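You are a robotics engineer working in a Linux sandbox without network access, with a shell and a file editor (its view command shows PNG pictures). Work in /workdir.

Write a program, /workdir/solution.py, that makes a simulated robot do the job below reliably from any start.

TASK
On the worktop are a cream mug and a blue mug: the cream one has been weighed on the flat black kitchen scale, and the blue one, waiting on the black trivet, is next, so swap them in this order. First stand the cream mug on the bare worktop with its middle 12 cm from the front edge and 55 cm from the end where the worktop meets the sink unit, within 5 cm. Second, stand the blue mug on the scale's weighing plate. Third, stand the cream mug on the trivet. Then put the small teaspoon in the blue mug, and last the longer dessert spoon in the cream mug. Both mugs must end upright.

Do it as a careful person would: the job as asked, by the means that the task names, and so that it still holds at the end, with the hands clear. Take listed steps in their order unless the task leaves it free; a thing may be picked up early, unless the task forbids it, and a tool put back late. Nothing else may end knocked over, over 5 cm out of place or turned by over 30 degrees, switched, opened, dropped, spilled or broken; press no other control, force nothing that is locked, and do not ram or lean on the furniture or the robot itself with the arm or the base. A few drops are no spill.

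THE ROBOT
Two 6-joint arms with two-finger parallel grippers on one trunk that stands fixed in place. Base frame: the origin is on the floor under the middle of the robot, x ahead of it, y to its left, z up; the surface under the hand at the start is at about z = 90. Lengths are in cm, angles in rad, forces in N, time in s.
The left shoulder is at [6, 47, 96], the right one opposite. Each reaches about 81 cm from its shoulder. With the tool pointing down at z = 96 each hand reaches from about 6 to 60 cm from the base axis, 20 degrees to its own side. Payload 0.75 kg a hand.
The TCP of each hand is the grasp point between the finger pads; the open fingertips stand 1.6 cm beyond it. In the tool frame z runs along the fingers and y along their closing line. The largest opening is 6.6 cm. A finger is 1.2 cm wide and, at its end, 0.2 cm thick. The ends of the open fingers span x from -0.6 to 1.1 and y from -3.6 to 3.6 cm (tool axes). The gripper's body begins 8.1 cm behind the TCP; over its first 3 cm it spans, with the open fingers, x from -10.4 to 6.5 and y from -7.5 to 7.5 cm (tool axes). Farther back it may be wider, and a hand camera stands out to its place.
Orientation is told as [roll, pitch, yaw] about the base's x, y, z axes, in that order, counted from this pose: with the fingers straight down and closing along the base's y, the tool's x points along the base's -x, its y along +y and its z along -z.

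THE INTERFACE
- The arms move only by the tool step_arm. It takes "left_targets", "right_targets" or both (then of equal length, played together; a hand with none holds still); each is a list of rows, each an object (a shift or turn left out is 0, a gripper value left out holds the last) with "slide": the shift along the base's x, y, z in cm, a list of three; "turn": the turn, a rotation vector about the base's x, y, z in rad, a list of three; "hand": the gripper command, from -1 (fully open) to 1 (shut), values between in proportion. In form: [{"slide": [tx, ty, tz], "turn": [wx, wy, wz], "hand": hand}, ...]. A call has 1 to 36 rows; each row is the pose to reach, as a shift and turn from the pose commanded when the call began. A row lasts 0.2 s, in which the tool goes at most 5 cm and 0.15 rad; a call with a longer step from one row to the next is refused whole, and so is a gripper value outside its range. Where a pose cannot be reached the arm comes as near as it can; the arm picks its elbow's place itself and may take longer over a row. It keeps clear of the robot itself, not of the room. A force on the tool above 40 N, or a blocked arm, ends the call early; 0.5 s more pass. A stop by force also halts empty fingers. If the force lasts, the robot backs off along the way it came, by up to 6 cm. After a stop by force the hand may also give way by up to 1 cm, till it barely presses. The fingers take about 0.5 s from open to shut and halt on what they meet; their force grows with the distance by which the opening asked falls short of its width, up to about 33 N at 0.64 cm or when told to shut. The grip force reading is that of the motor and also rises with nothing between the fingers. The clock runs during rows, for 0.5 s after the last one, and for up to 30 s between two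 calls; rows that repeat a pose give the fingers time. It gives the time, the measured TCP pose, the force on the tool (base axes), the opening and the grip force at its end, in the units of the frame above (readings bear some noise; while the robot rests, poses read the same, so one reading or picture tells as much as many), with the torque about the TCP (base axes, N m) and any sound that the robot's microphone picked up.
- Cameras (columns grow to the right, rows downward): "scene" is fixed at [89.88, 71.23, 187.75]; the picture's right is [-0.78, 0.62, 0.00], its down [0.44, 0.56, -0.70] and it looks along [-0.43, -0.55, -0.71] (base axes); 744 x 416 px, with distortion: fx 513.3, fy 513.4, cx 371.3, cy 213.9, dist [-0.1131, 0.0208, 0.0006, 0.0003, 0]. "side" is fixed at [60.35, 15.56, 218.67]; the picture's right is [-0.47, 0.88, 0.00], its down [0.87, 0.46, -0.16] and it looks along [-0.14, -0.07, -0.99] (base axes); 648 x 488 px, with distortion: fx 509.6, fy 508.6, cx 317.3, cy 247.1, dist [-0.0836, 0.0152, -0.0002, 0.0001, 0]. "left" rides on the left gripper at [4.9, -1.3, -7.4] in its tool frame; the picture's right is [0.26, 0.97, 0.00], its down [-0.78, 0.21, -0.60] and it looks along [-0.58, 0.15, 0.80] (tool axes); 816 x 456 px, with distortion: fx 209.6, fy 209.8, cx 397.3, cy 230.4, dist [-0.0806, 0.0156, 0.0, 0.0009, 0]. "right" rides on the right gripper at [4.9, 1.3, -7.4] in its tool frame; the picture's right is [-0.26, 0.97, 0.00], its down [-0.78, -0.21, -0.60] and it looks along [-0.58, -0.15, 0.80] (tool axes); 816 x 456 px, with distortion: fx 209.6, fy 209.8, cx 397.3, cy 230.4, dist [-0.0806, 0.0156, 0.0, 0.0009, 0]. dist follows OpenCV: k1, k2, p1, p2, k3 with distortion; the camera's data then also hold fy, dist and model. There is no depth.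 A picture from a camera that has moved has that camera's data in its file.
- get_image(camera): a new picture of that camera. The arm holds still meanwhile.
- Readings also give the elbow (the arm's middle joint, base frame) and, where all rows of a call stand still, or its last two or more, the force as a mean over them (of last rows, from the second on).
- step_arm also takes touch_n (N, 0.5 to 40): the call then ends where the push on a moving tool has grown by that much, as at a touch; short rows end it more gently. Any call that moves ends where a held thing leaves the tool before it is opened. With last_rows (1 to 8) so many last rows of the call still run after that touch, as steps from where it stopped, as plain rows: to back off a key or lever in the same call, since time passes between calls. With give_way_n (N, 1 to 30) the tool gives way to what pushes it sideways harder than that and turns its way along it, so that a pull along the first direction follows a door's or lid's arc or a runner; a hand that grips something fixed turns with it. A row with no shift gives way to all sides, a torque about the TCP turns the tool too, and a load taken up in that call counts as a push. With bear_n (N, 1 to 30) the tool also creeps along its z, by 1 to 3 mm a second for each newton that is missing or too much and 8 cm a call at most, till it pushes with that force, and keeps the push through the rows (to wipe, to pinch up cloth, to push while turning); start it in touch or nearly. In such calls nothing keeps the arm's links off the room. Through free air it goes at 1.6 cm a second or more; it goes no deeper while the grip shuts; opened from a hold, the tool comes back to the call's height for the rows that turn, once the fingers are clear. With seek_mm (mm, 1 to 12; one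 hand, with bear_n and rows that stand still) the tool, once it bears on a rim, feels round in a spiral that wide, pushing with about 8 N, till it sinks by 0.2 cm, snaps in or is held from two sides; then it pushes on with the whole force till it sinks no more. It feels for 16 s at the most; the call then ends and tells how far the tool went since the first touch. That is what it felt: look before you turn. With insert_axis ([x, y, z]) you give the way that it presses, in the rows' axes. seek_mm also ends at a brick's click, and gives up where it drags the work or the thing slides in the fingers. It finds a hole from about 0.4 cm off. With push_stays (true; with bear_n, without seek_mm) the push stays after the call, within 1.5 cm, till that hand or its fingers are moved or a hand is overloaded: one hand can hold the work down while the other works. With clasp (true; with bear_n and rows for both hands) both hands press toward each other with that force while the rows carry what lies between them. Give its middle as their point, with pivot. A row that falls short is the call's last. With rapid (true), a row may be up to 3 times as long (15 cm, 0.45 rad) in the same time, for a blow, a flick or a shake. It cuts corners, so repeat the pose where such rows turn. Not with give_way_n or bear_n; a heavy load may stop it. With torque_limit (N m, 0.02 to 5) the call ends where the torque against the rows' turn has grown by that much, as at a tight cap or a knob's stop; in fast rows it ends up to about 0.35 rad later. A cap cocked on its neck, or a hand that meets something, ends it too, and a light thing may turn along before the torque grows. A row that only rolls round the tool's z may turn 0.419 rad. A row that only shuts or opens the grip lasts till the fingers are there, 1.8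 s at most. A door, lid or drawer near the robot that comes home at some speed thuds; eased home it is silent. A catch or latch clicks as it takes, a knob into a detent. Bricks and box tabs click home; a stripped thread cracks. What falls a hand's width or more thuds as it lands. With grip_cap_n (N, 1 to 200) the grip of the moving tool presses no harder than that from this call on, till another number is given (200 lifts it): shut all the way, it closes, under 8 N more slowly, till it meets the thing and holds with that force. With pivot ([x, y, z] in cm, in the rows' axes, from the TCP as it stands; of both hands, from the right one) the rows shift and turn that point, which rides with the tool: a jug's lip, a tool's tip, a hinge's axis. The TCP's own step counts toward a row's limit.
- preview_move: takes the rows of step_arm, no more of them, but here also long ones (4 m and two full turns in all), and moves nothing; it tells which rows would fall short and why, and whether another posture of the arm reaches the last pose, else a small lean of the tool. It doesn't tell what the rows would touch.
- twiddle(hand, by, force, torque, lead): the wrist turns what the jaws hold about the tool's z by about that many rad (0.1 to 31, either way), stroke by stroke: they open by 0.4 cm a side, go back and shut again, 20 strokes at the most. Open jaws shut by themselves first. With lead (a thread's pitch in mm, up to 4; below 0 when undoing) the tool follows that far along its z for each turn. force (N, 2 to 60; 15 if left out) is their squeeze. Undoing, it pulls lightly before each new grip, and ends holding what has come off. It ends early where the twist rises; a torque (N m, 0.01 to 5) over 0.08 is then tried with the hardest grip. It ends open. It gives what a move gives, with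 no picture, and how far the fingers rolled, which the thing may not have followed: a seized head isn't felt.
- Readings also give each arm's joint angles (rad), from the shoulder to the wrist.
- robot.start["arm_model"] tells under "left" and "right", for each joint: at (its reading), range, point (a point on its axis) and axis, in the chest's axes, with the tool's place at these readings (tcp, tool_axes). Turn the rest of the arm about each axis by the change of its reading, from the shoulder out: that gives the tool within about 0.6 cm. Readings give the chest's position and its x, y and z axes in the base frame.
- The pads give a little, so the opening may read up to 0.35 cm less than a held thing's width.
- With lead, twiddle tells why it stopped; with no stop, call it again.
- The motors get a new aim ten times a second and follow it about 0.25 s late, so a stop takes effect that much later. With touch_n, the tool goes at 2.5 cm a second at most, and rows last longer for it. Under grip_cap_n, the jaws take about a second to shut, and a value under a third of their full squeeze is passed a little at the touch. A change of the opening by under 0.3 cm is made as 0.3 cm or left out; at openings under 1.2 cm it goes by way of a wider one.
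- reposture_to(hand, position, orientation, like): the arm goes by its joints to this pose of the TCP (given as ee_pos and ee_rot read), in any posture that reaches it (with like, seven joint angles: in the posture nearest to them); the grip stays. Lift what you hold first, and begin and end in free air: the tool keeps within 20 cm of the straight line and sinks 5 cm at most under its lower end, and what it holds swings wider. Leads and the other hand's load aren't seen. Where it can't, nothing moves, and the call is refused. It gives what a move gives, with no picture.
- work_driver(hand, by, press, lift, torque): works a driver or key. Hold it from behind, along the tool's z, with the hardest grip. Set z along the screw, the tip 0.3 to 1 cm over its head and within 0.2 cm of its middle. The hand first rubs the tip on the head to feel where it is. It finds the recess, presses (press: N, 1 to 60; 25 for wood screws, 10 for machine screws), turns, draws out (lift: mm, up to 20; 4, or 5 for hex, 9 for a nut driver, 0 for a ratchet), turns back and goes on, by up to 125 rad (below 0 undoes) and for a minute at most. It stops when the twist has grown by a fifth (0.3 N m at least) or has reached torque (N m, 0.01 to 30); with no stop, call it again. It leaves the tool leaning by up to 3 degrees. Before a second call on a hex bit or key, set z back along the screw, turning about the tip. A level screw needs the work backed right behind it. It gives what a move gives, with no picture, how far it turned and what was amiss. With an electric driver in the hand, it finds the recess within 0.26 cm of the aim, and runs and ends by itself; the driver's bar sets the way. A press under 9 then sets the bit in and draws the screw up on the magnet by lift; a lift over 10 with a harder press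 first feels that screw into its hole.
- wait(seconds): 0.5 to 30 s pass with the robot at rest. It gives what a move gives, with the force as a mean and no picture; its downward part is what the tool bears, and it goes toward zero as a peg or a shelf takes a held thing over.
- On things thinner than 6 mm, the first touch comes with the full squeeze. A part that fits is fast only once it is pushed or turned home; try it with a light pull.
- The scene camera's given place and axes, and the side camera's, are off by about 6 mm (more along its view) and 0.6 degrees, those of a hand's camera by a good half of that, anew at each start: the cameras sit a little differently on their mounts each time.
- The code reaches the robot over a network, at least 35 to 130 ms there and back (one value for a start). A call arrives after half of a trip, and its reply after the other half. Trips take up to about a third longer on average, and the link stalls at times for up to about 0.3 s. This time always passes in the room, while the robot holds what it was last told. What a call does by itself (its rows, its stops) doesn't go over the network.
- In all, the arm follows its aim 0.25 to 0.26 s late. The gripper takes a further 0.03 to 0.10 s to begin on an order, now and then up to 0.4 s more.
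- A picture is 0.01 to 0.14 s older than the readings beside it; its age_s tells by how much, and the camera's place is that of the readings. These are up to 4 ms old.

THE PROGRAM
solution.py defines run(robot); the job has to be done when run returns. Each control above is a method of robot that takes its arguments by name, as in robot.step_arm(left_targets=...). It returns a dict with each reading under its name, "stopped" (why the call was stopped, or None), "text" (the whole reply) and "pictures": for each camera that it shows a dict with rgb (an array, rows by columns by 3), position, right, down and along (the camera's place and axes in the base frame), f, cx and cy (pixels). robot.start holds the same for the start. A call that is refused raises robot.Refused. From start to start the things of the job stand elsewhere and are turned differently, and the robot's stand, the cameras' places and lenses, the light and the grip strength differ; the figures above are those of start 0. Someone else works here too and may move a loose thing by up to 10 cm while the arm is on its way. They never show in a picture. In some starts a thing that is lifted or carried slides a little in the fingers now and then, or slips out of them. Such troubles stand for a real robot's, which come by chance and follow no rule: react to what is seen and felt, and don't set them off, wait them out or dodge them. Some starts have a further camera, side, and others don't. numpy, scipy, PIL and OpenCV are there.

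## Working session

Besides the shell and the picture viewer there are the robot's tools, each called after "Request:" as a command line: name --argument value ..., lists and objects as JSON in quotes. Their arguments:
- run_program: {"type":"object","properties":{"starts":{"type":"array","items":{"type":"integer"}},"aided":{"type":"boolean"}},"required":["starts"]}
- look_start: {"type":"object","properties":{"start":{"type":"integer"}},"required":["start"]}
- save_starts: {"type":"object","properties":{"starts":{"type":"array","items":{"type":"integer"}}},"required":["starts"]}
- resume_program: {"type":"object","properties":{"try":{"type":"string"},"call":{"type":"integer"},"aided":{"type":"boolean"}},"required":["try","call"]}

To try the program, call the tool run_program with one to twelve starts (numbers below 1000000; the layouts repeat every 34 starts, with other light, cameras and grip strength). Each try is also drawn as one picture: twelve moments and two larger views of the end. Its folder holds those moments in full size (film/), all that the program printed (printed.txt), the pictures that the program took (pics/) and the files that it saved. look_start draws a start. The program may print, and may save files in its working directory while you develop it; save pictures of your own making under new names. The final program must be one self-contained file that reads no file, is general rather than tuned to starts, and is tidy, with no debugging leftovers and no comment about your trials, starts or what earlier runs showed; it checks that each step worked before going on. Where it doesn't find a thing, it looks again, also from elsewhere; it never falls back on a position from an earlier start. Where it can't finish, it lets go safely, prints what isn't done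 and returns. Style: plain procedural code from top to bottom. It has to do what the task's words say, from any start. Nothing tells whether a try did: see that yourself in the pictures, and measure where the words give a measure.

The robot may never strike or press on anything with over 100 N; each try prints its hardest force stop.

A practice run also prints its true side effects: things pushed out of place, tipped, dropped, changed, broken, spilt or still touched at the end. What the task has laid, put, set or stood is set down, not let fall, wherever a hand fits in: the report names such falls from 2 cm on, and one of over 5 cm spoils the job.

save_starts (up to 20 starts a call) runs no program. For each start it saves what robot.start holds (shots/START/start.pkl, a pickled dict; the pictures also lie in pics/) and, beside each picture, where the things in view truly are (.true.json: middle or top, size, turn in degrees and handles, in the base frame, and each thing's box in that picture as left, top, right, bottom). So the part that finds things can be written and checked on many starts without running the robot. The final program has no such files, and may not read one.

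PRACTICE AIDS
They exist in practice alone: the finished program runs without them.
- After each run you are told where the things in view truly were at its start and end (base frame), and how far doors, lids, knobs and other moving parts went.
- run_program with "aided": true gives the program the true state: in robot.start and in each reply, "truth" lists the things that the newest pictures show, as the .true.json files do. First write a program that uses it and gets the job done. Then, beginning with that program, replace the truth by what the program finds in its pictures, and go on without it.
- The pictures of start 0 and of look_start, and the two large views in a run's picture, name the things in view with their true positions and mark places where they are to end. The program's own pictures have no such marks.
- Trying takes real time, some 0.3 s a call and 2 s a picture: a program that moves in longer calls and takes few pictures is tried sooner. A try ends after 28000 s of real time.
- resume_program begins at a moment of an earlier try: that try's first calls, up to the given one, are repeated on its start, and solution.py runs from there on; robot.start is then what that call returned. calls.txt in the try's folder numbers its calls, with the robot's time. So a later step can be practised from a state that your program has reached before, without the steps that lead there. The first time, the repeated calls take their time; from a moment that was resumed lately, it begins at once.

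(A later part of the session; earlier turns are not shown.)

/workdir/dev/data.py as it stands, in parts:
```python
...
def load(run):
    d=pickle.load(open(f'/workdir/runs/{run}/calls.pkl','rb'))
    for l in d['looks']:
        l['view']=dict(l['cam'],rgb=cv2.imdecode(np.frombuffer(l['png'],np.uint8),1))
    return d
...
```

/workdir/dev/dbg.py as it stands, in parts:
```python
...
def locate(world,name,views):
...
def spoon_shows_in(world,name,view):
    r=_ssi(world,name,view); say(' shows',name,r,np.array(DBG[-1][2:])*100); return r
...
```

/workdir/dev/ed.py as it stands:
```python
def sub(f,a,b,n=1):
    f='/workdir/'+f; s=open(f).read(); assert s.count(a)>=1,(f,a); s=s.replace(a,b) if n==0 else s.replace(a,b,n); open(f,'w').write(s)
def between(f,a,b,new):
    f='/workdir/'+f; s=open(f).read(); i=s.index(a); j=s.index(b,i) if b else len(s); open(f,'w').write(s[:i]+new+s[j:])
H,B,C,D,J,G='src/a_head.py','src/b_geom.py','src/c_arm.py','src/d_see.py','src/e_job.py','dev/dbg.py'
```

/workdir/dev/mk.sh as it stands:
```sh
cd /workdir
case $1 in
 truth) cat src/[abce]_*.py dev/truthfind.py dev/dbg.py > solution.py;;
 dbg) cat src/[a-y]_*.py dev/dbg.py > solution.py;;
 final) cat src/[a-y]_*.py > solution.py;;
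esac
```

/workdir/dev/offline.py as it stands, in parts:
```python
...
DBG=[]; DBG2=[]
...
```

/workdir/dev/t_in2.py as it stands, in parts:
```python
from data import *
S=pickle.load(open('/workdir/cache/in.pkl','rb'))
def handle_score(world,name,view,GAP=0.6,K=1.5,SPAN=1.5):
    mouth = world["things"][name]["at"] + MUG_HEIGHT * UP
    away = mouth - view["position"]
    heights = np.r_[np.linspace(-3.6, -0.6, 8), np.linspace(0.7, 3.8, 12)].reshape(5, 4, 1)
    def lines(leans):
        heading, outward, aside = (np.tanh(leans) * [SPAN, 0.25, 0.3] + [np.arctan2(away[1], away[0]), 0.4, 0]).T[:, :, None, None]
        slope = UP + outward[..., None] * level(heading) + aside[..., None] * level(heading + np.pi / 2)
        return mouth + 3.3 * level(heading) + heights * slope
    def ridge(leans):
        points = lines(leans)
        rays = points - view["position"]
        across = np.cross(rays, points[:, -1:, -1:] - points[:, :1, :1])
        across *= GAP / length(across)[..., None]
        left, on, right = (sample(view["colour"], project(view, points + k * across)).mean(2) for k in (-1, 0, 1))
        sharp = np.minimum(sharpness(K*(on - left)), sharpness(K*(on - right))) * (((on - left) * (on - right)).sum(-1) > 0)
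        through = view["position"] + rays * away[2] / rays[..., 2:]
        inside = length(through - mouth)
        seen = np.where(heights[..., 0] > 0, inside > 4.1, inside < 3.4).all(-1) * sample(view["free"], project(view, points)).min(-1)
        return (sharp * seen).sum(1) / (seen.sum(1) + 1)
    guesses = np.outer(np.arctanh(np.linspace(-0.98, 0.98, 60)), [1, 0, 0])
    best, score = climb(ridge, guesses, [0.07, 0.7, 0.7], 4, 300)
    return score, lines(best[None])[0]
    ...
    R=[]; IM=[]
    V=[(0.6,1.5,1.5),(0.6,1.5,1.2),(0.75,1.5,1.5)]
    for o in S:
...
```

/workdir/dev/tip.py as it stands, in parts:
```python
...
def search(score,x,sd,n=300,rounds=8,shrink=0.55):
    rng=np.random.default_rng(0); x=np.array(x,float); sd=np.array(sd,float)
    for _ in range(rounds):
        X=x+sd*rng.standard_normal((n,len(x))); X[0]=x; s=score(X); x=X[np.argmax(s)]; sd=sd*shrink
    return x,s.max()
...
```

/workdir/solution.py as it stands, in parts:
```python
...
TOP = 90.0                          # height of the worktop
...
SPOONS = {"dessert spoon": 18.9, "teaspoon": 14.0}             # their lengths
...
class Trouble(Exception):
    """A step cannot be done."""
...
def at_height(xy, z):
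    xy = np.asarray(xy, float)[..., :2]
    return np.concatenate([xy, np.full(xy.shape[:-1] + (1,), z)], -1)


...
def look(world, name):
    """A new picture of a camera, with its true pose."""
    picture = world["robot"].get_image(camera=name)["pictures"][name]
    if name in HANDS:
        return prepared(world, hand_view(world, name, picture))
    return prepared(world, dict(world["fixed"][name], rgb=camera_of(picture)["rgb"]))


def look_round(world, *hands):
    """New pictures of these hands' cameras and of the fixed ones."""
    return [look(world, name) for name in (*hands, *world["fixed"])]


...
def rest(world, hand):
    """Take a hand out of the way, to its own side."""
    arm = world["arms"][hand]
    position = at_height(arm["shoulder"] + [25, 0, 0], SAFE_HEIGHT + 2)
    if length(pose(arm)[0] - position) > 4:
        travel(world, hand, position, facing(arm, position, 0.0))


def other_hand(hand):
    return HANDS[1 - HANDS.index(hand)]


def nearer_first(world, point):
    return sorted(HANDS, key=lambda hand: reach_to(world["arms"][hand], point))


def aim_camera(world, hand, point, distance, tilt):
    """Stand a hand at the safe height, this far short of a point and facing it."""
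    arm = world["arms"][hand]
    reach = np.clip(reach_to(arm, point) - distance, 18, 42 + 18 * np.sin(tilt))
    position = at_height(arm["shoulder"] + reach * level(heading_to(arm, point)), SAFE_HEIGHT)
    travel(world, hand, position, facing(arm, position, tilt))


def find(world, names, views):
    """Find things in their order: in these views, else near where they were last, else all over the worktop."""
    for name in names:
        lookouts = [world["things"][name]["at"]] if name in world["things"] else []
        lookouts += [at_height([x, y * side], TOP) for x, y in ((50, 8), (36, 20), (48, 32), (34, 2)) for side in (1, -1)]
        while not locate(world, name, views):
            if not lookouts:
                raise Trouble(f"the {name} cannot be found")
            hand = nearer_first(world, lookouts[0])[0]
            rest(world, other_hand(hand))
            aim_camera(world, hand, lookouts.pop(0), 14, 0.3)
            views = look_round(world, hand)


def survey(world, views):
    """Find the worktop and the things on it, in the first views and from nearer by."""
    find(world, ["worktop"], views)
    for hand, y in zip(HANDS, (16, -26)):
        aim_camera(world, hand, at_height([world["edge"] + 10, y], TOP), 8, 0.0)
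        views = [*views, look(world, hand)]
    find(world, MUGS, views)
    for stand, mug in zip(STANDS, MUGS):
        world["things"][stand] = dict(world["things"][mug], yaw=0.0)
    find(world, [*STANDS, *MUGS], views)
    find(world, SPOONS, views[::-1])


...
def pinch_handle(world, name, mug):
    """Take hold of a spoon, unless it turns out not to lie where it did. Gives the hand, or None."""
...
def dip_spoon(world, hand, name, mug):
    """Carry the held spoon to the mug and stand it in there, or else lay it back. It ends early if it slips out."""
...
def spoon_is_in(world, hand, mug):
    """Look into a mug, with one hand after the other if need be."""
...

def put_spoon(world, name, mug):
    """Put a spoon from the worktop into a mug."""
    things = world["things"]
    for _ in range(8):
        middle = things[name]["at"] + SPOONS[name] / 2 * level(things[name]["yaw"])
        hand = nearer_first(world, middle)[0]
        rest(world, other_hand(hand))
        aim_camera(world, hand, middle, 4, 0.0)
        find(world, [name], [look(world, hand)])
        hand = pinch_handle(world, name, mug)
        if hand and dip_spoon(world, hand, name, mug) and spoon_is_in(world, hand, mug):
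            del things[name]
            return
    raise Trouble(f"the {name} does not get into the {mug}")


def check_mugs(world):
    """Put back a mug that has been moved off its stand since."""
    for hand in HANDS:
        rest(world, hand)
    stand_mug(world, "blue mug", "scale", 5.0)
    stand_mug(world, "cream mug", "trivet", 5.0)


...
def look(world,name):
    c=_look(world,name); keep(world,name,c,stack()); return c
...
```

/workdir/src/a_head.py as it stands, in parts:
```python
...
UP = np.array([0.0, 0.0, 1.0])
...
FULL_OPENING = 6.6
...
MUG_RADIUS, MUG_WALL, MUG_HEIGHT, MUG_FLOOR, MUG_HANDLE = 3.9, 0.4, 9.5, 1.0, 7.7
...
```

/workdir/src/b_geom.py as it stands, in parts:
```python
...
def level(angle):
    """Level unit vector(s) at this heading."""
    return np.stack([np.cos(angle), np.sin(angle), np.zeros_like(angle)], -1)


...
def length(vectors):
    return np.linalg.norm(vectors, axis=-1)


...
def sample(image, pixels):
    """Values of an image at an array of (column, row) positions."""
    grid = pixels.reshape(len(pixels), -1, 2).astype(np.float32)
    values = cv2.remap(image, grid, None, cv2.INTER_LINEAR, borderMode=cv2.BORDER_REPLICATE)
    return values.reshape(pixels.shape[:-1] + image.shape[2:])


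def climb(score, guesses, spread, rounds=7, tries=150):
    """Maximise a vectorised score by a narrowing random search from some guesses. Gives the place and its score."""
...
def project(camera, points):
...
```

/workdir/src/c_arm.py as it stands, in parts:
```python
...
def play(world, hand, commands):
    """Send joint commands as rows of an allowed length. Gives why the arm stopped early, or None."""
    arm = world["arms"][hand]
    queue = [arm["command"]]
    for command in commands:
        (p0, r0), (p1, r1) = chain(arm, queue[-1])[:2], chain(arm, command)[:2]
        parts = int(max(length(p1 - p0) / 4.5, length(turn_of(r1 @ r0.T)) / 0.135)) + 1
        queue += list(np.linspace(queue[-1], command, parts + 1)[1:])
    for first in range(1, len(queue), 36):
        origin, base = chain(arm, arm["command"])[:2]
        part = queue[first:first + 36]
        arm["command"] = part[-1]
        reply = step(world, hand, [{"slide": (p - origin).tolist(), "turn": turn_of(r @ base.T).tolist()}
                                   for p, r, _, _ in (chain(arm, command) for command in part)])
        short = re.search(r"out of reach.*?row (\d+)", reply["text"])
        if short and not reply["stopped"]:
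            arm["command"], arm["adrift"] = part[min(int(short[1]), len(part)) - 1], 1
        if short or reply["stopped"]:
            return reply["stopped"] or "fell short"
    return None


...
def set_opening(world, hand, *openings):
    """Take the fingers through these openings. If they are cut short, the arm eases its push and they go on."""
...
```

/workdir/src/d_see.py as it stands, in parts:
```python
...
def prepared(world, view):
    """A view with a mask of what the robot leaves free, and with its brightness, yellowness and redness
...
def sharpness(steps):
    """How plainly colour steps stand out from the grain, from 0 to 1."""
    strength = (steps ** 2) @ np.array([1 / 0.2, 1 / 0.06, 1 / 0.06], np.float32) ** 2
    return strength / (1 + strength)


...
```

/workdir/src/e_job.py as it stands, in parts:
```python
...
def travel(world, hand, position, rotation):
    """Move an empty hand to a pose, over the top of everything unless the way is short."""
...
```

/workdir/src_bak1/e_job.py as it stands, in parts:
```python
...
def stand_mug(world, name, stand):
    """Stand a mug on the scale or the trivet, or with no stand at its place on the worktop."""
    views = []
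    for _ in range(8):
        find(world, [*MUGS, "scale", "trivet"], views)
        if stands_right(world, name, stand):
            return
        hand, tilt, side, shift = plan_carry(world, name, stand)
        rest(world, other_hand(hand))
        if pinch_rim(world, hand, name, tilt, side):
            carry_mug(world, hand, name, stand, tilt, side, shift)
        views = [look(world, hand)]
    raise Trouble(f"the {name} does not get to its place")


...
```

View /workdir/v/a.png

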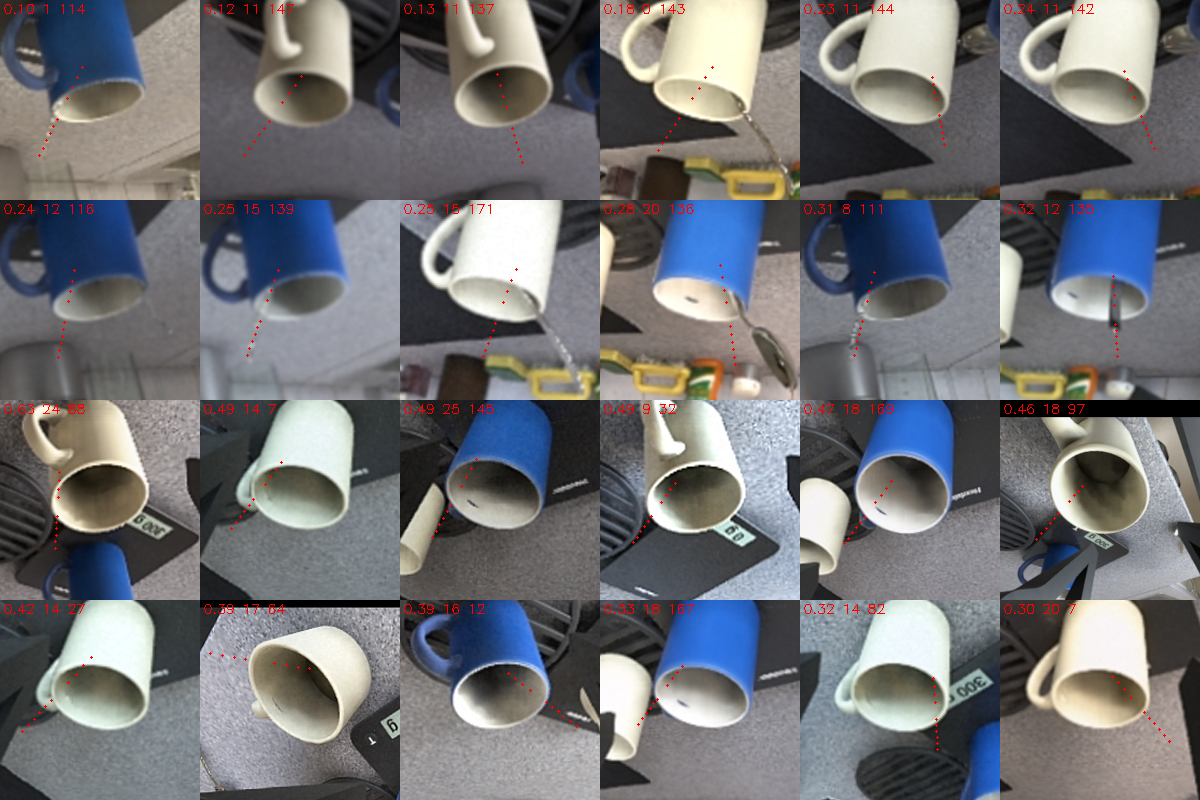

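```bash
cd /workdir/dev && python3 - <<'E'
s=open('t_in2.py').read()
s=s.replace("heights = np.r_[np.linspace(-3.6, -0.6, 8), np.linspace(0.7, 3.8, 12)].reshape(5, 4, 1)","heights = np.r_[np.linspace(-5, -0.6, 12), np.linspace(0.7, 3.8, 12)].reshape(6, 4, 1)")
s=s.replace("return (sharp * seen).sum(1) / (seen.sum(1) + 1)","return np.sqrt((sharp * seen)[:, :3].max(1) * (sharp * seen)[:, 3:].mean(1))")
s=s.replace("S=pickle.load(open('/workdir/cache/in.pkl','rb'))","S=pickle.load(open('/workdir/cache/in.pkl','rb'))\nfor o in S:\n    if o['run']=='013_start11' and o['name']=='cream mug': o['full']=False")
s=s.replace('V=[(0.6,1.5,1.5),(0.6,1.5,1.2),(0.75,1.5,1.5)]','V=[(0.6,1.5,1.5),(0.6,1.0,1.5),(0.5,1.5,1.5)]')
open('t_in2.py','w').write(s)
E
time python3 t_in2.py
```

```text
old 0.8536585365853658 0.7850467289719626 0.0
(0.6, 1.5, 1.5) own pos [0.6  0.72 0.87 0.91] pos [0.08 0.49 0.76 0.89] neg [0.2  0.41 0.6  0.68] own neg 0.6503936648368835
(0.6, 1.0, 1.5) own pos [0.45 0.61 0.76 0.82] pos [0.05 0.37 0.68 0.79] neg [0.12 0.29 0.46 0.57] own neg 0.5215349197387695
(0.5, 1.5, 1.5) own pos [0.59 0.72 0.85 0.9 ] pos [0.08 0.46 0.77 0.87] neg [0.17 0.37 0.53 0.63] own neg 0.6315721869468689
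real	0m31.483s
user	0m31.178s
sys	0m0.481s
```

View /workdir/v/a.png

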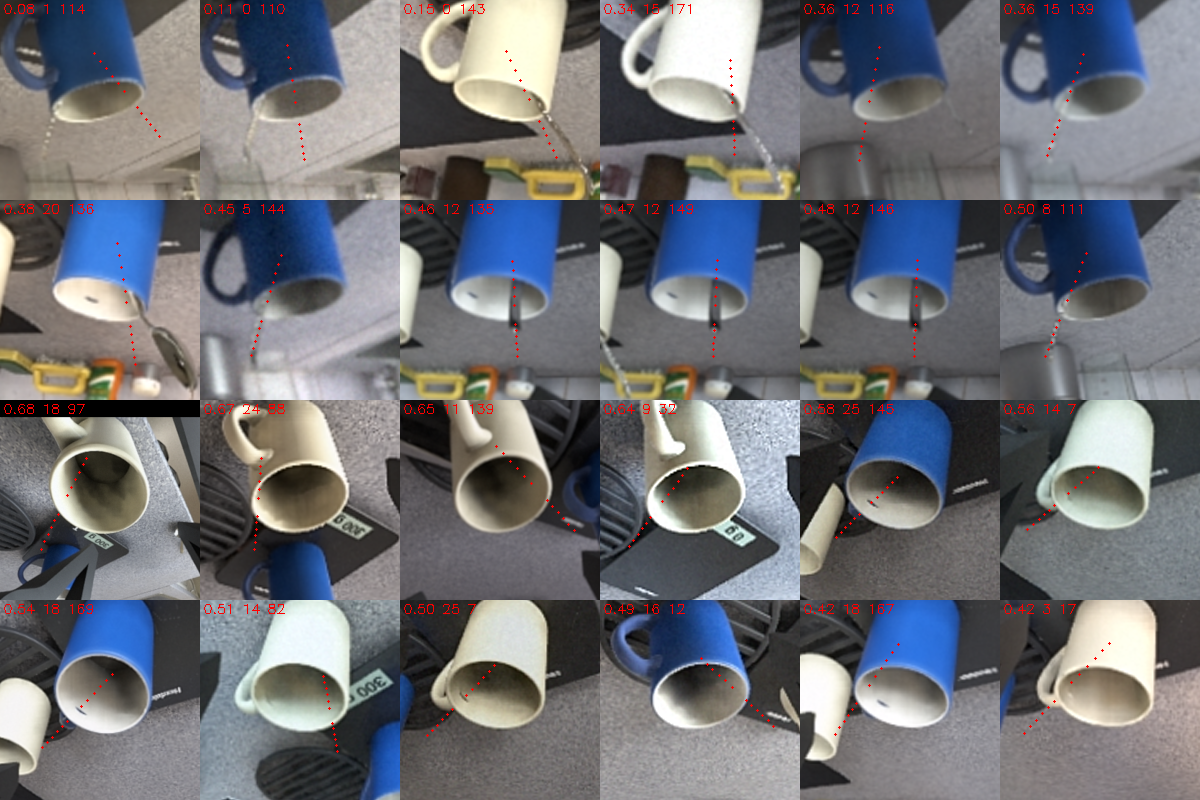

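```bash
cd /workdir/dev && python3 - <<'E'
from ed import *
between(D,'def spoon_shows_in','def locate(world','''def spoon_shows_in(world, name, view):
    """Whether a thin handle shows inside a mug, and goes on over the far half of its rim."""
    mouth = world["things"][name]["at"] + MUG_HEIGHT * UP
    away = mouth - view["position"]
    heights = np.r_[np.linspace(-5, -0.6, 12), np.linspace(0.7, 3.8, 12)].reshape(6, 4, 1)

    def ridge(leans):
        leans = np.tanh(leans) * [1.35, 0.25, 0.3] + [np.arctan2(away[1], away[0]), 0.4, 0]
        outward = level(leans[:, 0])
        slope = (UP + leans[:, 1:2] * outward + leans[:, 2:] * np.cross(UP, outward))[:, None, None]
        points = mouth + (MUG_RADIUS - 0.6) * outward[:, None, None] + heights * slope
        rays = points - view["position"]
        across = np.cross(rays, slope) / length(np.cross(rays, slope))[..., None]
        left, on, right = (sample(view["colour"], project(view, points + gap * across)).mean(2)
                           for gap in (-0.6, 0, 0.6))
        sharp = np.minimum(sharpness(1.5 * (on - left)), sharpness(1.5 * (on - right)))
        radius = length(rays * away[2] / rays[..., 2:] - away)
        seen = np.where(heights[..., 0] > 0, radius > MUG_RADIUS + 0.2, radius < MUG_RADIUS - 0.5)
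        sharp *= (seen * sample(view["free"], project(view, points))).min(-1) * (((on - left) * (on - right)).sum(-1) > 0)
        return sharp[:, :3].max(1) * sharp[:, 3:].mean(1)

    DBG.append((name, 0, climb(ridge, np.outer(np.linspace(-2, 2, 80), [1, 0, 0]), [0.07, 0.7, 0.7], 4, 300)[1]))
    return climb(ridge, np.outer(np.linspace(-2, 2, 80), [1, 0, 0]), [0.07, 0.7, 0.7], 4, 300)[1] > 0.52


''')
E
cat > t_in3.py <<'E'
from data import *
S=pickle.load(open('/workdir/cache/in.pkl','rb')); P={};N=[]
for o in S:
    if o['run']=='013_start11' and o['name']=='cream mug': o['full']=False
    if o['full'] and not o['own']: continue
    v=prepared({'arms':o['arms']},dict(o['cam'],rgb=cv2.imdecode(np.frombuffer(o['png'],np.uint8),1)))
    spoon_shows_in({'things':o['things']},o['name'],v); s=round(float(DBG[-1][2]),2)
    if o['full']: P.setdefault((o['run'][9:],o['name'][0]),[]).append(s)
    else: N.append(s)
print(' '.join(f'{k[0]}{k[1]}{v}' for k,v in P.items())); print(sorted(N)[-10:])
E
python3 t_in3.py
```

```text
0b[0.88] 1b[0.78] 15b[0.83] 2b[0.88] 5b[0.85] 7c[0.97] 9b[0.86, 0.87] 9c[0.75] 10b[0.84] 10c[0.91] 14b[0.88] 14c[0.8] 20b[0.88] 20c[0.92] 11b[0.79, 0.87, 0.9] 13b[0.27, 0.32] 16b[0.7, 0.65] 16c[0.83] 17b[0.81] 17c[0.88] 18b[0.81, 0.69] 18c[0.57] 19b[0.76] 19c[0.93] 22b[0.82, 0.17, 0.3] 23b[0.84] 23c[0.79] 24b[0.82] 24c[0.91] 3b[0.91] 3c[0.8] 33b[0.9] 33c[0.51]
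[0.19, 0.22, 0.25, 0.29, 0.33, 0.34, 0.34, 0.34, 0.36, 0.43]
```

```bash
cd /workdir/dev && python3 - <<'E'
from ed import *
sub(D,'4, 300)[1] > 0.52','4, 300)[1] > 0.5')
between(J,'def find(world','def survey','''def search(world, name, views):
    """Look for a thing in these views, else near where it was last, else all over the worktop."""
    lookouts = list(at_height([(x, y) for x in (34, 44, 54) for y in (-34, 34, -17, 17, 0)], TOP))
    if name in world["things"]:
        last = world["things"][name]
        last = last["at"] + SPOONS.get(name, 0) / 2 * level(last["yaw"])
        lookouts = sorted([last, *lookouts], key=lambda lookout: length(lookout - last))
    while not (views and locate(world, name, views)):
        if not lookouts:
            return False
        hand = nearer_first(world, lookouts[0])[0]
        rest(world, other_hand(hand))
        aim_camera(world, hand, lookouts.pop(0), 8 if name in SPOONS else 15, 0.25)
        views[:] = [look(world, hand)] if name in SPOONS else look_round(world, hand)
    return True


def find(world, names, views):
    for name in names:
        if not search(world, name, list(views)):
            raise Trouble(f"the {name} cannot be found")


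''')
sub(J,'views[:] = [look','views = [look')
sub(J,'search(world, name, list(views))','search(world, name, views)')
sub(J,'TOP), 8, 0.0)','TOP), 8, 0.2)')
between(J,'def put_spoon','def check_mugs','''def put_spoon(world, name, mug):
    """See to it that a spoon stands in a mug."""
    dipped = False
    for _ in range(8):
        if not search(world, name, []):
            if not dipped:
                raise Trouble(f"the {name} cannot be found")
            print(f"The {name} was let go in the {mug} and lies nowhere else, but does not show there.")
            break
        hand = pinch_handle(world, name, mug)
        dipped = hand and dip_spoon(world, hand, name, mug)
        if hand and spoon_is_in(world, hand, mug):
            break
    else:
        raise Trouble(f"the {name} does not get into the {mug}")
    del world["things"][name]


''')
E
cd .. && sh dev/mk.sh dbg && python3 -m py_compile solution.py && echo ok; grep -c "held thing left" runs/01[123]*/log.txt | grep -v ":0"; grep "MOVED" runs/013*/log.txt | awk '{print $1,$4,$5}' | cut -c6- | sort | uniq -c
```

```text
ok
runs/012_start14/log.txt:1
runs/012_start25/log.txt:1
runs/012_start33/log.txt:1
runs/013_start16/log.txt:1
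      2 013_start16/log.txt: cream mug
      1 013_start18/log.txt: blue mug
      1 013_start18/log.txt: cream mug
      1 013_start19/log.txt: blue mug
      1 013_start19/log.txt: dessert spoon
      1 013_start23/log.txt: cream mug
      1 013_start24/log.txt: blue mug
      1 013_start24/log.txt: cream mug
      1 013_start3/log.txt: teaspoon ok
```

```bash
cd /workdir/dev && python3 - <<'E'
from ed import *
sub(J,'''    arm = world["arms"][hand]
    set_opening(world, hand, FULL_OPENING)
    travel(world, hand, position + rotation @''','''    arm = world["arms"][hand]
    rest(world, other_hand(hand))
    set_opening(world, hand, FULL_OPENING)
    travel(world, hand, position + rotation @''')
E
cd .. && sh dev/mk.sh dbg; cat > dev/sum.sh <<'E'
cd /workdir
for d in runs/$1_*; do echo "## $d"; grep "STOP\|REACH\|MISS\|BAD\|MOVED\|pinch.* None\|pinch.* False\|dip_spoon.*False\|shows.*False\|SOUND" $d/log.txt | cut -c1-${2:-130} | head -${3:-10}; done
E
```

```text
(no output)
```

Request:
run_program --starts '[11,13,18,21,22,26,27,28,29,30,31,32]' --aided true

```text
start 11: the program ran to its end; ended at 256 s after 150 calls; force stops 0; side effects: none; picture: runs/014_start11/film.png
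truly, at the start (base frame, cm): mug middle [49.8, 8.0, 96.5], turned -90.0 degrees; clear worktop end top [55.0, 24.0, 90.0], turned -90.0 degrees; mug middle [50.0, -10.0, 96.5], turned -90.0 degrees; kitchen scale pan top [49.8, 9.8, 91.8], turned -90.0 degrees; trivet top [50.0, -8.2, 91.8], turned -90.0 degrees; teaspoon middle [34.6, 27.7, 90.7], turned 57.0 degrees; spoon middle [30.9, -16.5, 90.9], turned 67.0 degrees; new carbon filter middle [63.0, -55.0, 90.3], its own corners [[45.1, -29.0, 90.4], [45.2, -81.2, 90.4], [80.9, -81.2, 90.4], [81.0, -28.9, 90.4]], 100% lying open; top drawer unit drawer middle [45.7, -57.7, 77.8], slid to 0.0 (shut 0.0, open 47.5); new grease filter middle [63.0, -55.0, 90.1], its own corners [[45.1, -29.0, 90.1], [45.2, -81.2, 90.1], [80.9, -81.2, 90.1], [80.9, -28.9, 90.1]], 100% lying open
truly, at the end (base frame, cm): mug middle [50.6, -9.1, 96.5], turned -106.0 degrees; clear worktop end top [55.0, 24.0, 90.0], turned -90.0 degrees; mug middle [49.0, 6.4, 96.5], turned -73.0 degrees; kitchen scale pan top [49.8, 9.8, 91.8], turned -90.0 degrees; trivet top [50.0, -8.2, 91.8], turned -90.0 degrees; teaspoon middle [50.3, 6.5, 99.1], turned 138.0 degrees; spoon middle [53.3, -5.8, 100.1], turned -136.0 degrees; new carbon filter middle [63.0, -55.0, 90.3], its own corners [[45.1, -29.0, 90.4], [45.2, -81.2, 90.4], [80.9, -81.2, 90.4], [81.0, -28.9, 90.4]], 100% lying open; new grease filter middle [63.0, -55.0, 90.1], its own corners [[45.1, -29.0, 90.1], [45.2, -81.2, 90.1], [80.9, -81.2, 90.1], [80.9, -28.9, 90.1]], 100% lying open; top drawer unit drawer middle [45.7, -57.7, 77.8], slid to 0.0 (shut 0.0, open 47.5)
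truly, parts that move: top drawer unit drawer slides from 0 (shut) to 475 (open) mm: 0 at the start, 0 to 0 on the way, 0 at the end; kitchen scale tare button slides from 0 (shut) to 2 (open) mm: -0 at the start, -0 to -0 on the way, -0 at the end

start 13: the program ran to its end; ended at 245 s after 146 calls; force stops 0; side effects: none; picture: runs/014_start13/film.png
truly, at the start (base frame, cm): mug middle [49.8, -10.7, 96.5], turned -90.0 degrees; clear worktop end top [55.0, 4.0, 90.0], turned -90.0 degrees; mug middle [50.0, -28.7, 96.5], turned -90.0 degrees; kitchen scale pan top [49.8, -8.9, 91.8], turned -90.0 degrees; trivet top [50.0, -26.9, 91.8], turned -90.0 degrees; teaspoon middle [30.8, 9.7, 90.7], turned -170.0 degrees; spoon middle [29.6, -31.7, 90.9], turned 84.0 degrees; kitchen scale tare button middle [39.4, -14.4, 91.9], slid to -0.0 (shut 0.0, open 0.2); trivet middle [50.0, -26.9, 90.9], turned -90.0 degrees; kitchen scale middle [48.0, -8.9, 90.9], turned -90.0 degrees
truly, at the end (base frame, cm): mug middle [50.3, -28.4, 96.5], turned -99.0 degrees; clear worktop end top [55.0, 4.0, 90.0], turned -90.0 degrees; mug middle [51.3, -10.1, 96.5], turned -66.0 degrees; kitchen scale pan top [49.8, -8.9, 91.8], turned -90.0 degrees; trivet top [50.0, -26.9, 91.8], turned -90.0 degrees; teaspoon middle [52.4, -10.4, 99.1], turned 123.0 degrees; spoon middle [53.0, -25.5, 100.0], turned -154.0 degrees; trivet middle [50.0, -26.9, 90.9], turned -90.0 degrees; kitchen scale tare button middle [39.4, -14.4, 91.9], slid to -0.0 (shut 0.0, open 0.2)
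truly, parts that move: kitchen scale tare button slides from 0 (shut) to 2 (open) mm: -0 at the start, -0 to -0 on the way, -0 at the end

start 18: the program ran to its end; ended at 261 s after 150 calls; force stops 0; side effects: none; picture: runs/014_start18/film.png
truly, at the start (base frame, cm): mug middle [49.8, 8.5, 96.5], turned -90.0 degrees; clear worktop end top [55.0, 24.0, 90.0], turned -90.0 degrees; mug middle [50.0, -9.5, 96.5], turned -90.0 degrees; kitchen scale pan top [49.8, 10.3, 91.8], turned -90.0 degrees; trivet top [50.0, -7.7, 91.8], turned -90.0 degrees; teaspoon middle [26.3, 25.1, 90.7], turned -105.0 degrees; spoon middle [33.5, -31.2, 90.9], turned 8.0 degrees; new carbon filter middle [63.0, -55.0, 90.3], its own corners [[45.1, -29.0, 90.4], [45.2, -81.2, 90.4], [80.9, -81.2, 90.4], [81.0, -28.9, 90.4]], 100% lying open; top drawer unit drawer middle [45.7, -57.7, 77.8], slid to 0.0 (shut 0.0, open 47.5); new grease filter middle [63.0, -55.0, 90.1], its own corners [[45.1, -29.0, 90.1], [45.2, -81.2, 90.1], [80.9, -81.2, 90.1], [80.9, -28.9, 90.1]], 100% lying open
truly, at the end (base frame, cm): mug middle [50.6, -8.3, 96.5], turned -102.0 degrees; clear worktop end top [55.0, 24.0, 90.0], turned -90.0 degrees; mug middle [48.8, 7.5, 96.5], turned -66.0 degrees; kitchen scale pan top [49.8, 10.3, 91.8], turned -90.0 degrees; trivet top [50.0, -7.7, 91.8], turned -90.0 degrees; teaspoon middle [49.7, 7.5, 99.0], turned 136.0 degrees; spoon middle [52.8, -4.7, 100.0], turned -133.0 degrees; new carbon filter middle [63.0, -55.0, 90.3], its own corners [[45.1, -29.0, 90.4], [45.2, -81.2, 90.4], [80.9, -81.2, 90.4], [81.0, -28.9, 90.4]], 100% lying open; new grease filter middle [63.0, -55.0, 90.1], its own corners [[45.1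, -29.0, 90.1], [45.2, -81.2, 90.1], [80.9, -81.2, 90.1], [80.9, -28.9, 90.1]], 100% lying open; top drawer unit drawer middle [45.7, -57.7, 77.8], slid to 0.0 (shut 0.0, open 47.5)
truly, parts that move: top drawer unit drawer slides from 0 (shut) to 475 (open) mm: 0 at the start, 0 to 0 on the way, 0 at the end; kitchen scale tare button slides from 0 (shut) to 2 (open) mm: -0 at the start, -0 to -0 on the way, -0 at the end

start 21: the program ran to its end; ended at 262 s after 146 calls; force stops 0; side effects: none; picture: runs/014_start21/film.png
truly, at the start (base frame, cm): mug middle [49.8, 1.4, 96.5], turned -90.0 degrees; clear worktop end top [55.0, 9.0, 90.0], turned -90.0 degrees; mug middle [50.0, -16.6, 96.5], turned -90.0 degrees; kitchen scale pan top [49.8, 3.2, 91.8], turned -90.0 degrees; trivet top [50.0, -14.8, 91.8], turned -90.0 degrees; teaspoon middle [36.0, 18.8, 90.7], turned 42.0 degrees; spoon middle [34.0, -36.3, 90.9], turned 15.0 degrees; kitchen scale tare button middle [39.4, -2.3, 91.9], slid to -0.0 (shut 0.0, open 0.2); trivet middle [50.0, -14.8, 90.9], turned -90.0 degrees; kitchen scale middle [48.0, 3.2, 90.9], turned -90.0 degrees
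truly, at the end (base frame, cm): mug middle [49.7, -15.9, 96.5], turned -129.0 degrees; clear worktop end top [55.0, 9.0, 90.0], turned -90.0 degrees; mug middle [49.5, 0.6, 96.5], turned -77.0 degrees; kitchen scale pan top [49.8, 3.2, 91.8], turned -90.0 degrees; trivet top [50.0, -14.8, 91.8], turned -90.0 degrees; teaspoon middle [50.7, 0.5, 99.1], turned 137.0 degrees; spoon middle [53.0, -13.0, 100.1], turned -140.0 degrees; trivet middle [50.0, -14.8, 90.9], turned -90.0 degrees
truly, parts that move: kitchen scale tare button slides from 0 (shut) to 2 (open) mm: -0 at the start, -0 to -0 on the way, -0 at the end

start 22: the program ran to its end; ended at 245 s after 145 calls; force stops 0; side effects: none; picture: runs/014_start22/film.png
truly, at the start (base frame, cm): mug middle [54.8, -4.2, 96.5], turned -90.0 degrees; clear worktop end top [60.0, 14.0, 90.0], turned -90.0 degrees; mug middle [55.0, -22.2, 96.5], turned -90.0 degrees; kitchen scale pan top [54.8, -2.4, 91.8], turned -90.0 degrees; trivet top [55.0, -20.4, 91.8], turned -90.0 degrees; teaspoon middle [32.0, 20.3, 90.7], turned 55.0 degrees; spoon middle [32.3, -39.2, 90.9], turned 94.0 degrees; kitchen scale tare button middle [44.4, -7.9, 91.9], slid to -0.0 (shut 0.0, open 0.2); trivet middle [55.0, -20.4, 90.9], turned -90.0 degrees; kitchen scale middle [53.0, -2.4, 90.9], turned -90.0 degrees
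truly, at the end (base frame, cm): mug middle [55.0, -21.8, 96.5], turned -96.0 degrees; clear worktop end top [60.0, 14.0, 90.0], turned -90.0 degrees; mug middle [54.7, -4.6, 96.5], turned -73.0 degrees; kitchen scale pan top [54.8, -2.4, 91.8], turned -90.0 degrees; trivet top [55.0, -20.4, 91.8], turned -90.0 degrees; teaspoon middle [55.9, -4.5, 99.0], turned 132.0 degrees; spoon middle [57.5, -18.8, 100.0], turned -153.0 degrees; trivet middle [55.0, -20.4, 90.9], turned -90.0 degrees
truly, parts that move: kitchen scale tare button slides from 0 (shut) to 2 (open) mm: -0 at the start, -0 to -0 on the way, -0 at the end; top drawer unit drawer slides from 0 (shut) to 475 (open) mm: 0 at the start, 0 to 0 on the way, 0 at the end

start 26: the program ran to its end; ended at 277 s after 152 calls; force stops 0; side effects: none; picture: runs/014_start26/film.png
truly, at the start (base frame, cm): mug middle [49.8, 9.1, 96.5], turned -90.0 degrees; clear worktop end top [55.0, 24.0, 90.0], turned -90.0 degrees; mug middle [50.0, -8.9, 96.5], turned -90.0 degrees; kitchen scale pan top [49.8, 10.9, 91.8], turned -90.0 degrees; trivet top [50.0, -7.1, 91.8], turned -90.0 degrees; teaspoon middle [28.0, 22.6, 90.7], turned -139.0 degrees; spoon middle [32.4, -27.4, 90.9], turned 22.0 degrees; kitchen scale tare button middle [39.4, 5.4, 91.9], slid to -0.0 (shut 0.0, open 0.2); kitchen scale middle [48.0, 10.9, 90.9], turned -90.0 degrees; new carbon filter middle [63.0, -55.0, 90.3], its own corners [[45.1, -29.0, 90.4], [45.2, -81.2, 90.4], [80.9, -81.2, 90.4], [81.0, -28.9, 90.4]], 100% lying open; top drawer unit drawer middle [45.7, -57.7, 77.8], slid to 0.0 (shut 0.0, open 47.5); new grease filter middle [63.0, -55.0, 90.1], its own corners [[45.1, -29.0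, 90.1], [45.2, -81.2, 90.1], [80.9, -81.2, 90.1], [80.9, -28.9, 90.1]], 100% lying open; trivet middle [50.0, -7.1, 90.9], turned -90.0 degrees
truly, at the end (base frame, cm): mug middle [49.5, -8.2, 96.5], turned -126.0 degrees; clear worktop end top [55.0, 24.0, 90.0], turned -90.0 degrees; mug middle [48.8, 7.2, 96.5], turned -78.0 degrees; kitchen scale pan top [49.8, 10.9, 91.8], turned -90.0 degrees; trivet top [50.0, -7.1, 91.8], turned -90.0 degrees; teaspoon middle [49.9, 7.1, 98.9], turned 135.0 degrees; spoon middle [52.5, -4.9, 100.1], turned -134.0 degrees; new carbon filter middle [63.0, -55.0, 90.3], its own corners [[45.1, -29.0, 90.4], [45.2, -81.2, 90.4], [80.9, -81.2, 90.4], [81.0, -28.9, 90.4]], 100% lying open; new grease filter middle [63.0, -55.0, 90.1], its own corners [[45.1, -29.0, 90.1], [45.2, -81.2, 90.1], [80.9, -81.2, 90.1], [80.9, -28.9, 90.1]], 100% lying open; top drawer unit drawer middle [45.7, -57.7, 77.8], slid to 0.0 (shut 0.0, open 47.5)
truly, parts that move: kitchen scale tare button slides from 0 (shut) to 2 (open) mm: -0 at the start, -0 to -0 on the way, -0 at the end; top drawer unit drawer slides from 0 (shut) to 475 (open) mm: 0 at the start, 0 to 0 on the way, 0 at the end; left pan cupboard door turns from 0 (shut) to 94 (open) degrees: 0 at the start, 0 to 0 on the way, 0 at the end; second drawer unit drawer slides from 0 (shut) to 475 (open) mm: 0 at the start, 0 to 0 on the way, 0 at the end

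start 27: the program ran to its end; ended at 252 s after 147 calls; force stops 0; side effects: none; picture: runs/014_start27/film.png
truly, at the start (base frame, cm): mug middle [49.8, 3.9, 96.5], turned -90.0 degrees; clear worktop end top [55.0, 24.0, 90.0], turned -90.0 degrees; mug middle [50.0, -14.1, 96.5], turned -90.0 degrees; kitchen scale pan top [49.8, 5.7, 91.8], turned -90.0 degrees; trivet top [50.0, -12.3, 91.8], turned -90.0 degrees; teaspoon middle [33.2, 20.0, 90.7], turned -19.0 degrees; spoon middle [32.1, -27.0, 90.9], turned 69.0 degrees; kitchen scale tare button middle [39.4, 0.2, 91.9], slid to -0.0 (shut 0.0, open 0.2); trivet middle [50.0, -12.3, 90.9], turned -90.0 degrees; kitchen scale middle [48.0, 5.7, 90.9], turned -90.0 degrees
truly, at the end (base frame, cm): mug middle [49.8, -12.9, 96.5], turned -125.0 degrees; clear worktop end top [55.0, 24.0, 90.0], turned -90.0 degrees; mug middle [49.3, 2.5, 96.5], turned -77.0 degrees; kitchen scale pan top [49.8, 5.7, 91.8], turned -90.0 degrees; trivet top [50.0, -12.3, 91.8], turned -90.0 degrees; teaspoon middle [50.9, 2.6, 99.1], turned 134.0 degrees; spoon middle [52.7, -9.5, 100.1], turned -134.0 degrees; new carbon filter middle [63.0, -55.0, 90.3], its own corners [[45.1, -29.0, 90.4], [45.2, -81.2, 90.4], [80.9, -81.2, 90.4], [81.0, -28.9, 90.4]], 100% lying open; new grease filter middle [63.0, -55.0, 90.1], its own corners [[45.1, -29.0, 90.1], [45.2, -81.2, 90.1], [80.9, -81.2, 90.1], [80.9, -28.9, 90.1]], 100% lying open; top drawer unit drawer middle [45.7, -57.7, 77.8], slid to 0.0 (shut 0.0, open 47.5)
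truly, parts that move: kitchen scale tare button slides from 0 (shut) to 2 (open) mm: -0 at the start, -0 to -0 on the way, -0 at the end; top drawer unit drawer slides from 0 (shut) to 475 (open) mm: 0 at the start, 0 to 0 on the way, 0 at the end

start 28: the program ran to its end; ended at 259 s after 152 calls; force stops 0; side effects: none; picture: runs/014_start28/film.png
truly, at the start (base frame, cm): mug middle [49.8, -1.0, 96.5], turned -90.0 degrees; clear worktop end top [55.0, 14.0, 90.0], turned -90.0 degrees; mug middle [50.0, -19.0, 96.5], turned -90.0 degrees; kitchen scale pan top [49.8, 0.8, 91.8], turned -90.0 degrees; trivet top [50.0, -17.2, 91.8], turned -90.0 degrees; teaspoon middle [31.7, 23.2, 90.7], turned -123.0 degrees; spoon middle [28.6, -34.2, 90.9], turned 78.0 degrees; kitchen scale tare button middle [39.4, -4.7, 91.9], slid to -0.0 (shut 0.0, open 0.2); trivet middle [50.0, -17.2, 90.9], turned -90.0 degrees; kitchen scale middle [48.0, 0.8, 90.9], turned -90.0 degrees
truly, at the end (base frame, cm): mug middle [49.6, -18.4, 96.5], turned -140.0 degrees; clear worktop end top [55.0, 14.0, 90.0], turned -90.0 degrees; mug middle [49.8, -1.7, 96.5], turned -78.0 degrees; kitchen scale pan top [49.8, 0.8, 91.8], turned -90.0 degrees; trivet top [50.0, -17.2, 91.8], turned -90.0 degrees; teaspoon middle [50.8, -1.8, 99.0], turned 133.0 degrees; spoon middle [53.2, -15.8, 100.0], turned -148.0 degrees; trivet middle [50.0, -17.2, 90.9], turned -90.0 degrees; new carbon filter middle [63.0, -65.0, 90.3], its own corners [[45.1, -39.0, 90.4], [45.2, -91.2, 90.4], [80.9, -91.2, 90.4], [81.0, -38.9, 90.4]], 100% lying open; new grease filter middle [63.0, -65.0, 90.1], its own corners [[45.1, -39.0, 90.1], [45.2, -91.2, 90.1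], [80.9, -91.2, 90.1], [80.9, -38.9, 90.1]], 100% lying open
truly, parts that move: kitchen scale tare button slides from 0 (shut) to 2 (open) mm: -0 at the start, -0 to -0 on the way, -0 at the end

start 29: the program ran to its end; ended at 271 s after 159 calls; force stops 0; side effects: none; picture: runs/014_start29/film.png
truly, at the start (base frame, cm): mug middle [49.8, 4.2, 96.5], turned -90.0 degrees; clear worktop end top [55.0, 24.0, 90.0], turned -90.0 degrees; mug middle [50.0, -13.8, 96.5], turned -90.0 degrees; kitchen scale pan top [49.8, 6.0, 91.8], turned -90.0 degrees; trivet top [50.0, -12.0, 91.8], turned -90.0 degrees; teaspoon middle [39.6, 22.7, 90.7], turned -2.0 degrees; spoon middle [27.6, -27.9, 90.9], turned -131.0 degrees; new carbon filter middle [63.0, -55.0, 90.3], its own corners [[45.1, -29.0, 90.4], [45.2, -81.2, 90.4], [80.9, -81.2, 90.4], [81.0, -28.9, 90.4]], 100% lying open; top drawer unit drawer middle [45.7, -57.7, 77.8], slid to 0.0 (shut 0.0, open 47.5); new grease filter middle [63.0, -55.0, 90.1], its own corners [[45.1, -29.0, 90.1], [45.2, -81.2, 90.1], [80.9, -81.2, 90.1], [80.9, -28.9, 90.1]], 100% lying open
truly, at the end (base frame, cm): mug middle [49.5, -13.3, 96.5], turned -129.0 degrees; clear worktop end top [55.0, 24.0, 90.0], turned -90.0 degrees; mug middle [49.1, 2.9, 96.5], turned -76.0 degrees; kitchen scale pan top [49.8, 6.0, 91.8], turned -90.0 degrees; trivet top [50.0, -12.0, 91.8], turned -90.0 degrees; teaspoon middle [50.3, 2.9, 99.0], turned 138.0 degrees; spoon middle [52.6, -10.2, 100.1], turned -145.0 degrees; new carbon filter middle [63.0, -55.0, 90.3], its own corners [[45.1, -29.0, 90.4], [45.2, -81.2, 90.4], [80.9, -81.2, 90.4], [81.0, -28.9, 90.4]], 100% lying open; new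 grease filter middle [63.0, -55.0, 90.1], its own corners [[45.1, -29.0, 90.1], [45.2, -81.2, 90.1], [80.9, -81.2, 90.1], [80.9, -28.9, 90.1]], 100% lying open; top drawer unit drawer middle [45.7, -57.7, 77.8], slid to 0.0 (shut 0.0, open 47.5)
truly, parts that move: top drawer unit drawer slides from 0 (shut) to 475 (open) mm: 0 at the start, 0 to 0 on the way, 0 at the end; kitchen scale tare button slides from 0 (shut) to 2 (open) mm: -0 at the start, -0 to -0 on the way, -0 at the end; left pan cupboard door turns from 0 (shut) to 94 (open) degrees: 0 at the start, 0 to 0 on the way, 0 at the end; second drawer unit drawer slides from 0 (shut) to 475 (open) mm: 0 at the start, 0 to 0 on the way, 0 at the end

start 30: the program ran to its end; ended at 285 s after 161 calls; force stops 0; side effects: none; picture: runs/014_start30/film.png
truly, at the start (base frame, cm): mug middle [54.8, -5.8, 96.5], turned -90.0 degrees; clear worktop end top [60.0, 9.0, 90.0], turned -90.0 degrees; mug middle [55.0, -23.8, 96.5], turned -90.0 degrees; kitchen scale pan top [54.8, -4.0, 91.8], turned -90.0 degrees; trivet top [55.0, -22.0, 91.8], turned -90.0 degrees; teaspoon middle [33.4, 4.0, 90.7], turned 179.0 degrees; spoon middle [32.2, -34.2, 90.9], turned 72.0 degrees; kitchen scale tare button middle [44.4, -9.5, 91.9], slid to -0.0 (shut 0.0, open 0.2); trivet middle [55.0, -22.0, 90.9], turned -90.0 degrees; kitchen scale middle [53.0, -4.0, 90.9], turned -90.0 degrees
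truly, at the end (base frame, cm): mug middle [55.4, -23.7, 96.5], turned -99.0 degrees; clear worktop end top [60.0, 9.0, 90.0], turned -90.0 degrees; mug middle [55.1, -5.8, 96.5], turned -72.0 degrees; kitchen scale pan top [54.8, -4.0, 91.8], turned -90.0 degrees; trivet top [55.0, -22.0, 91.8], turned -90.0 degrees; teaspoon middle [56.2, -5.7, 98.9], turned 128.0 degrees; spoon middle [58.1, -20.7, 100.1], turned -150.0 degrees; trivet middle [55.0, -22.0, 90.9], turned -90.0 degrees
truly, parts that move: kitchen scale tare button slides from 0 (shut) to 2 (open) mm: -0 at the start, -0 to -0 on the way, -0 at the end

start 31: the program ran to its end; ended at 240 s after 145 calls; force stops 0; side effects: none; picture: runs/014_start31/film.png
truly, at the start (base frame, cm): mug middle [49.8, -4.8, 96.5], turned -90.0 degrees; clear worktop end top [55.0, 14.0, 90.0], turned -90.0 degrees; mug middle [50.0, -22.8, 96.5], turned -90.0 degrees; kitchen scale pan top [49.8, -3.0, 91.8], turned -90.0 degrees; trivet top [50.0, -21.0, 91.8], turned -90.0 degrees; teaspoon middle [26.5, 11.5, 90.7], turned 110.0 degrees; spoon middle [27.6, -23.6, 90.9], turned 89.0 degrees; kitchen scale tare button middle [39.4, -8.5, 91.9], slid to -0.0 (shut 0.0, open 0.2); trivet middle [50.0, -21.0, 90.9], turned -90.0 degrees; kitchen scale middle [48.0, -3.0, 90.9], turned -90.0 degrees
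truly, at the end (base frame, cm): mug middle [50.4, -22.3, 96.5], turned -87.0 degrees; clear worktop end top [55.0, 14.0, 90.0], turned -90.0 degrees; mug middle [51.3, -3.6, 96.5], turned -67.0 degrees; kitchen scale pan top [49.8, -3.0, 91.8], turned -90.0 degrees; trivet top [50.0, -21.0, 91.8], turned -90.0 degrees; teaspoon middle [52.6, -3.8, 99.2], turned 133.0 degrees; spoon middle [52.4, -18.8, 100.1], turned -148.0 degrees; trivet middle [50.0, -21.0, 90.9], turned -90.0 degrees
truly, parts that move: kitchen scale tare button slides from 0 (shut) to 2 (open) mm: -0 at the start, -0 to -0 on the way, -0 at the end

start 32: the program ran to its end; ended at 315 s after 201 calls; force stops 0; side effects: none; picture: runs/014_start32/film.png
truly, at the start (base frame, cm): mug middle [54.8, 8.8, 96.5], turned -90.0 degrees; clear worktop end top [60.0, 29.0, 90.0], turned -90.0 degrees; mug middle [55.0, -9.2, 96.5], turned -90.0 degrees; kitchen scale pan top [54.8, 10.6, 91.8], turned -90.0 degrees; trivet top [55.0, -7.4, 91.8], turned -90.0 degrees; teaspoon middle [37.6, 25.4, 90.7], turned -167.0 degrees; spoon middle [35.7, -29.4, 90.9], turned -106.0 degrees; top drawer unit drawer middle [50.7, -52.7, 77.8], slid to 0.0 (shut 0.0, open 47.5)
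truly, at the end (base frame, cm): mug middle [54.4, -9.0, 96.5], turned -121.0 degrees; clear worktop end top [60.0, 29.0, 90.0], turned -90.0 degrees; mug middle [56.4, 9.2, 96.5], turned -38.0 degrees; kitchen scale pan top [54.8, 10.6, 91.8], turned -90.0 degrees; trivet top [55.0, -7.4, 91.8], turned -90.0 degrees; teaspoon middle [56.9, 8.6, 99.1], turned 147.0 degrees; spoon middle [57.6, -6.0, 100.1], turned -145.0 degrees; top drawer unit drawer middle [50.7, -52.7, 77.8], slid to 0.0 (shut 0.0, open 47.5); new carbon filter middle [68.0, -50.0, 90.3], its own corners [[50.1, -24.0, 90.4], [50.2, -76.2, 90.4], [85.9, -76.2, 90.4], [86.0, -23.9, 90.4]], 100% lying open; new grease filter middle [68.0, -50.0, 90.1], its own corners [[50.1, -24.0, 90.1], [50.2, -76.2, 90.1], [85.9, -76.2, 90.1], [85.9, -23.9, 90.1]], 100% lying open
truly, parts that move: top drawer unit drawer slides from 0 (shut) to 475 (open) mm: 0 at the start, 0 to 0 on the way, 0 at the end; kitchen scale tare button slides from 0 (shut) to 2 (open) mm: -0 at the start, -0 to -0 on the way, -0 at the end
```

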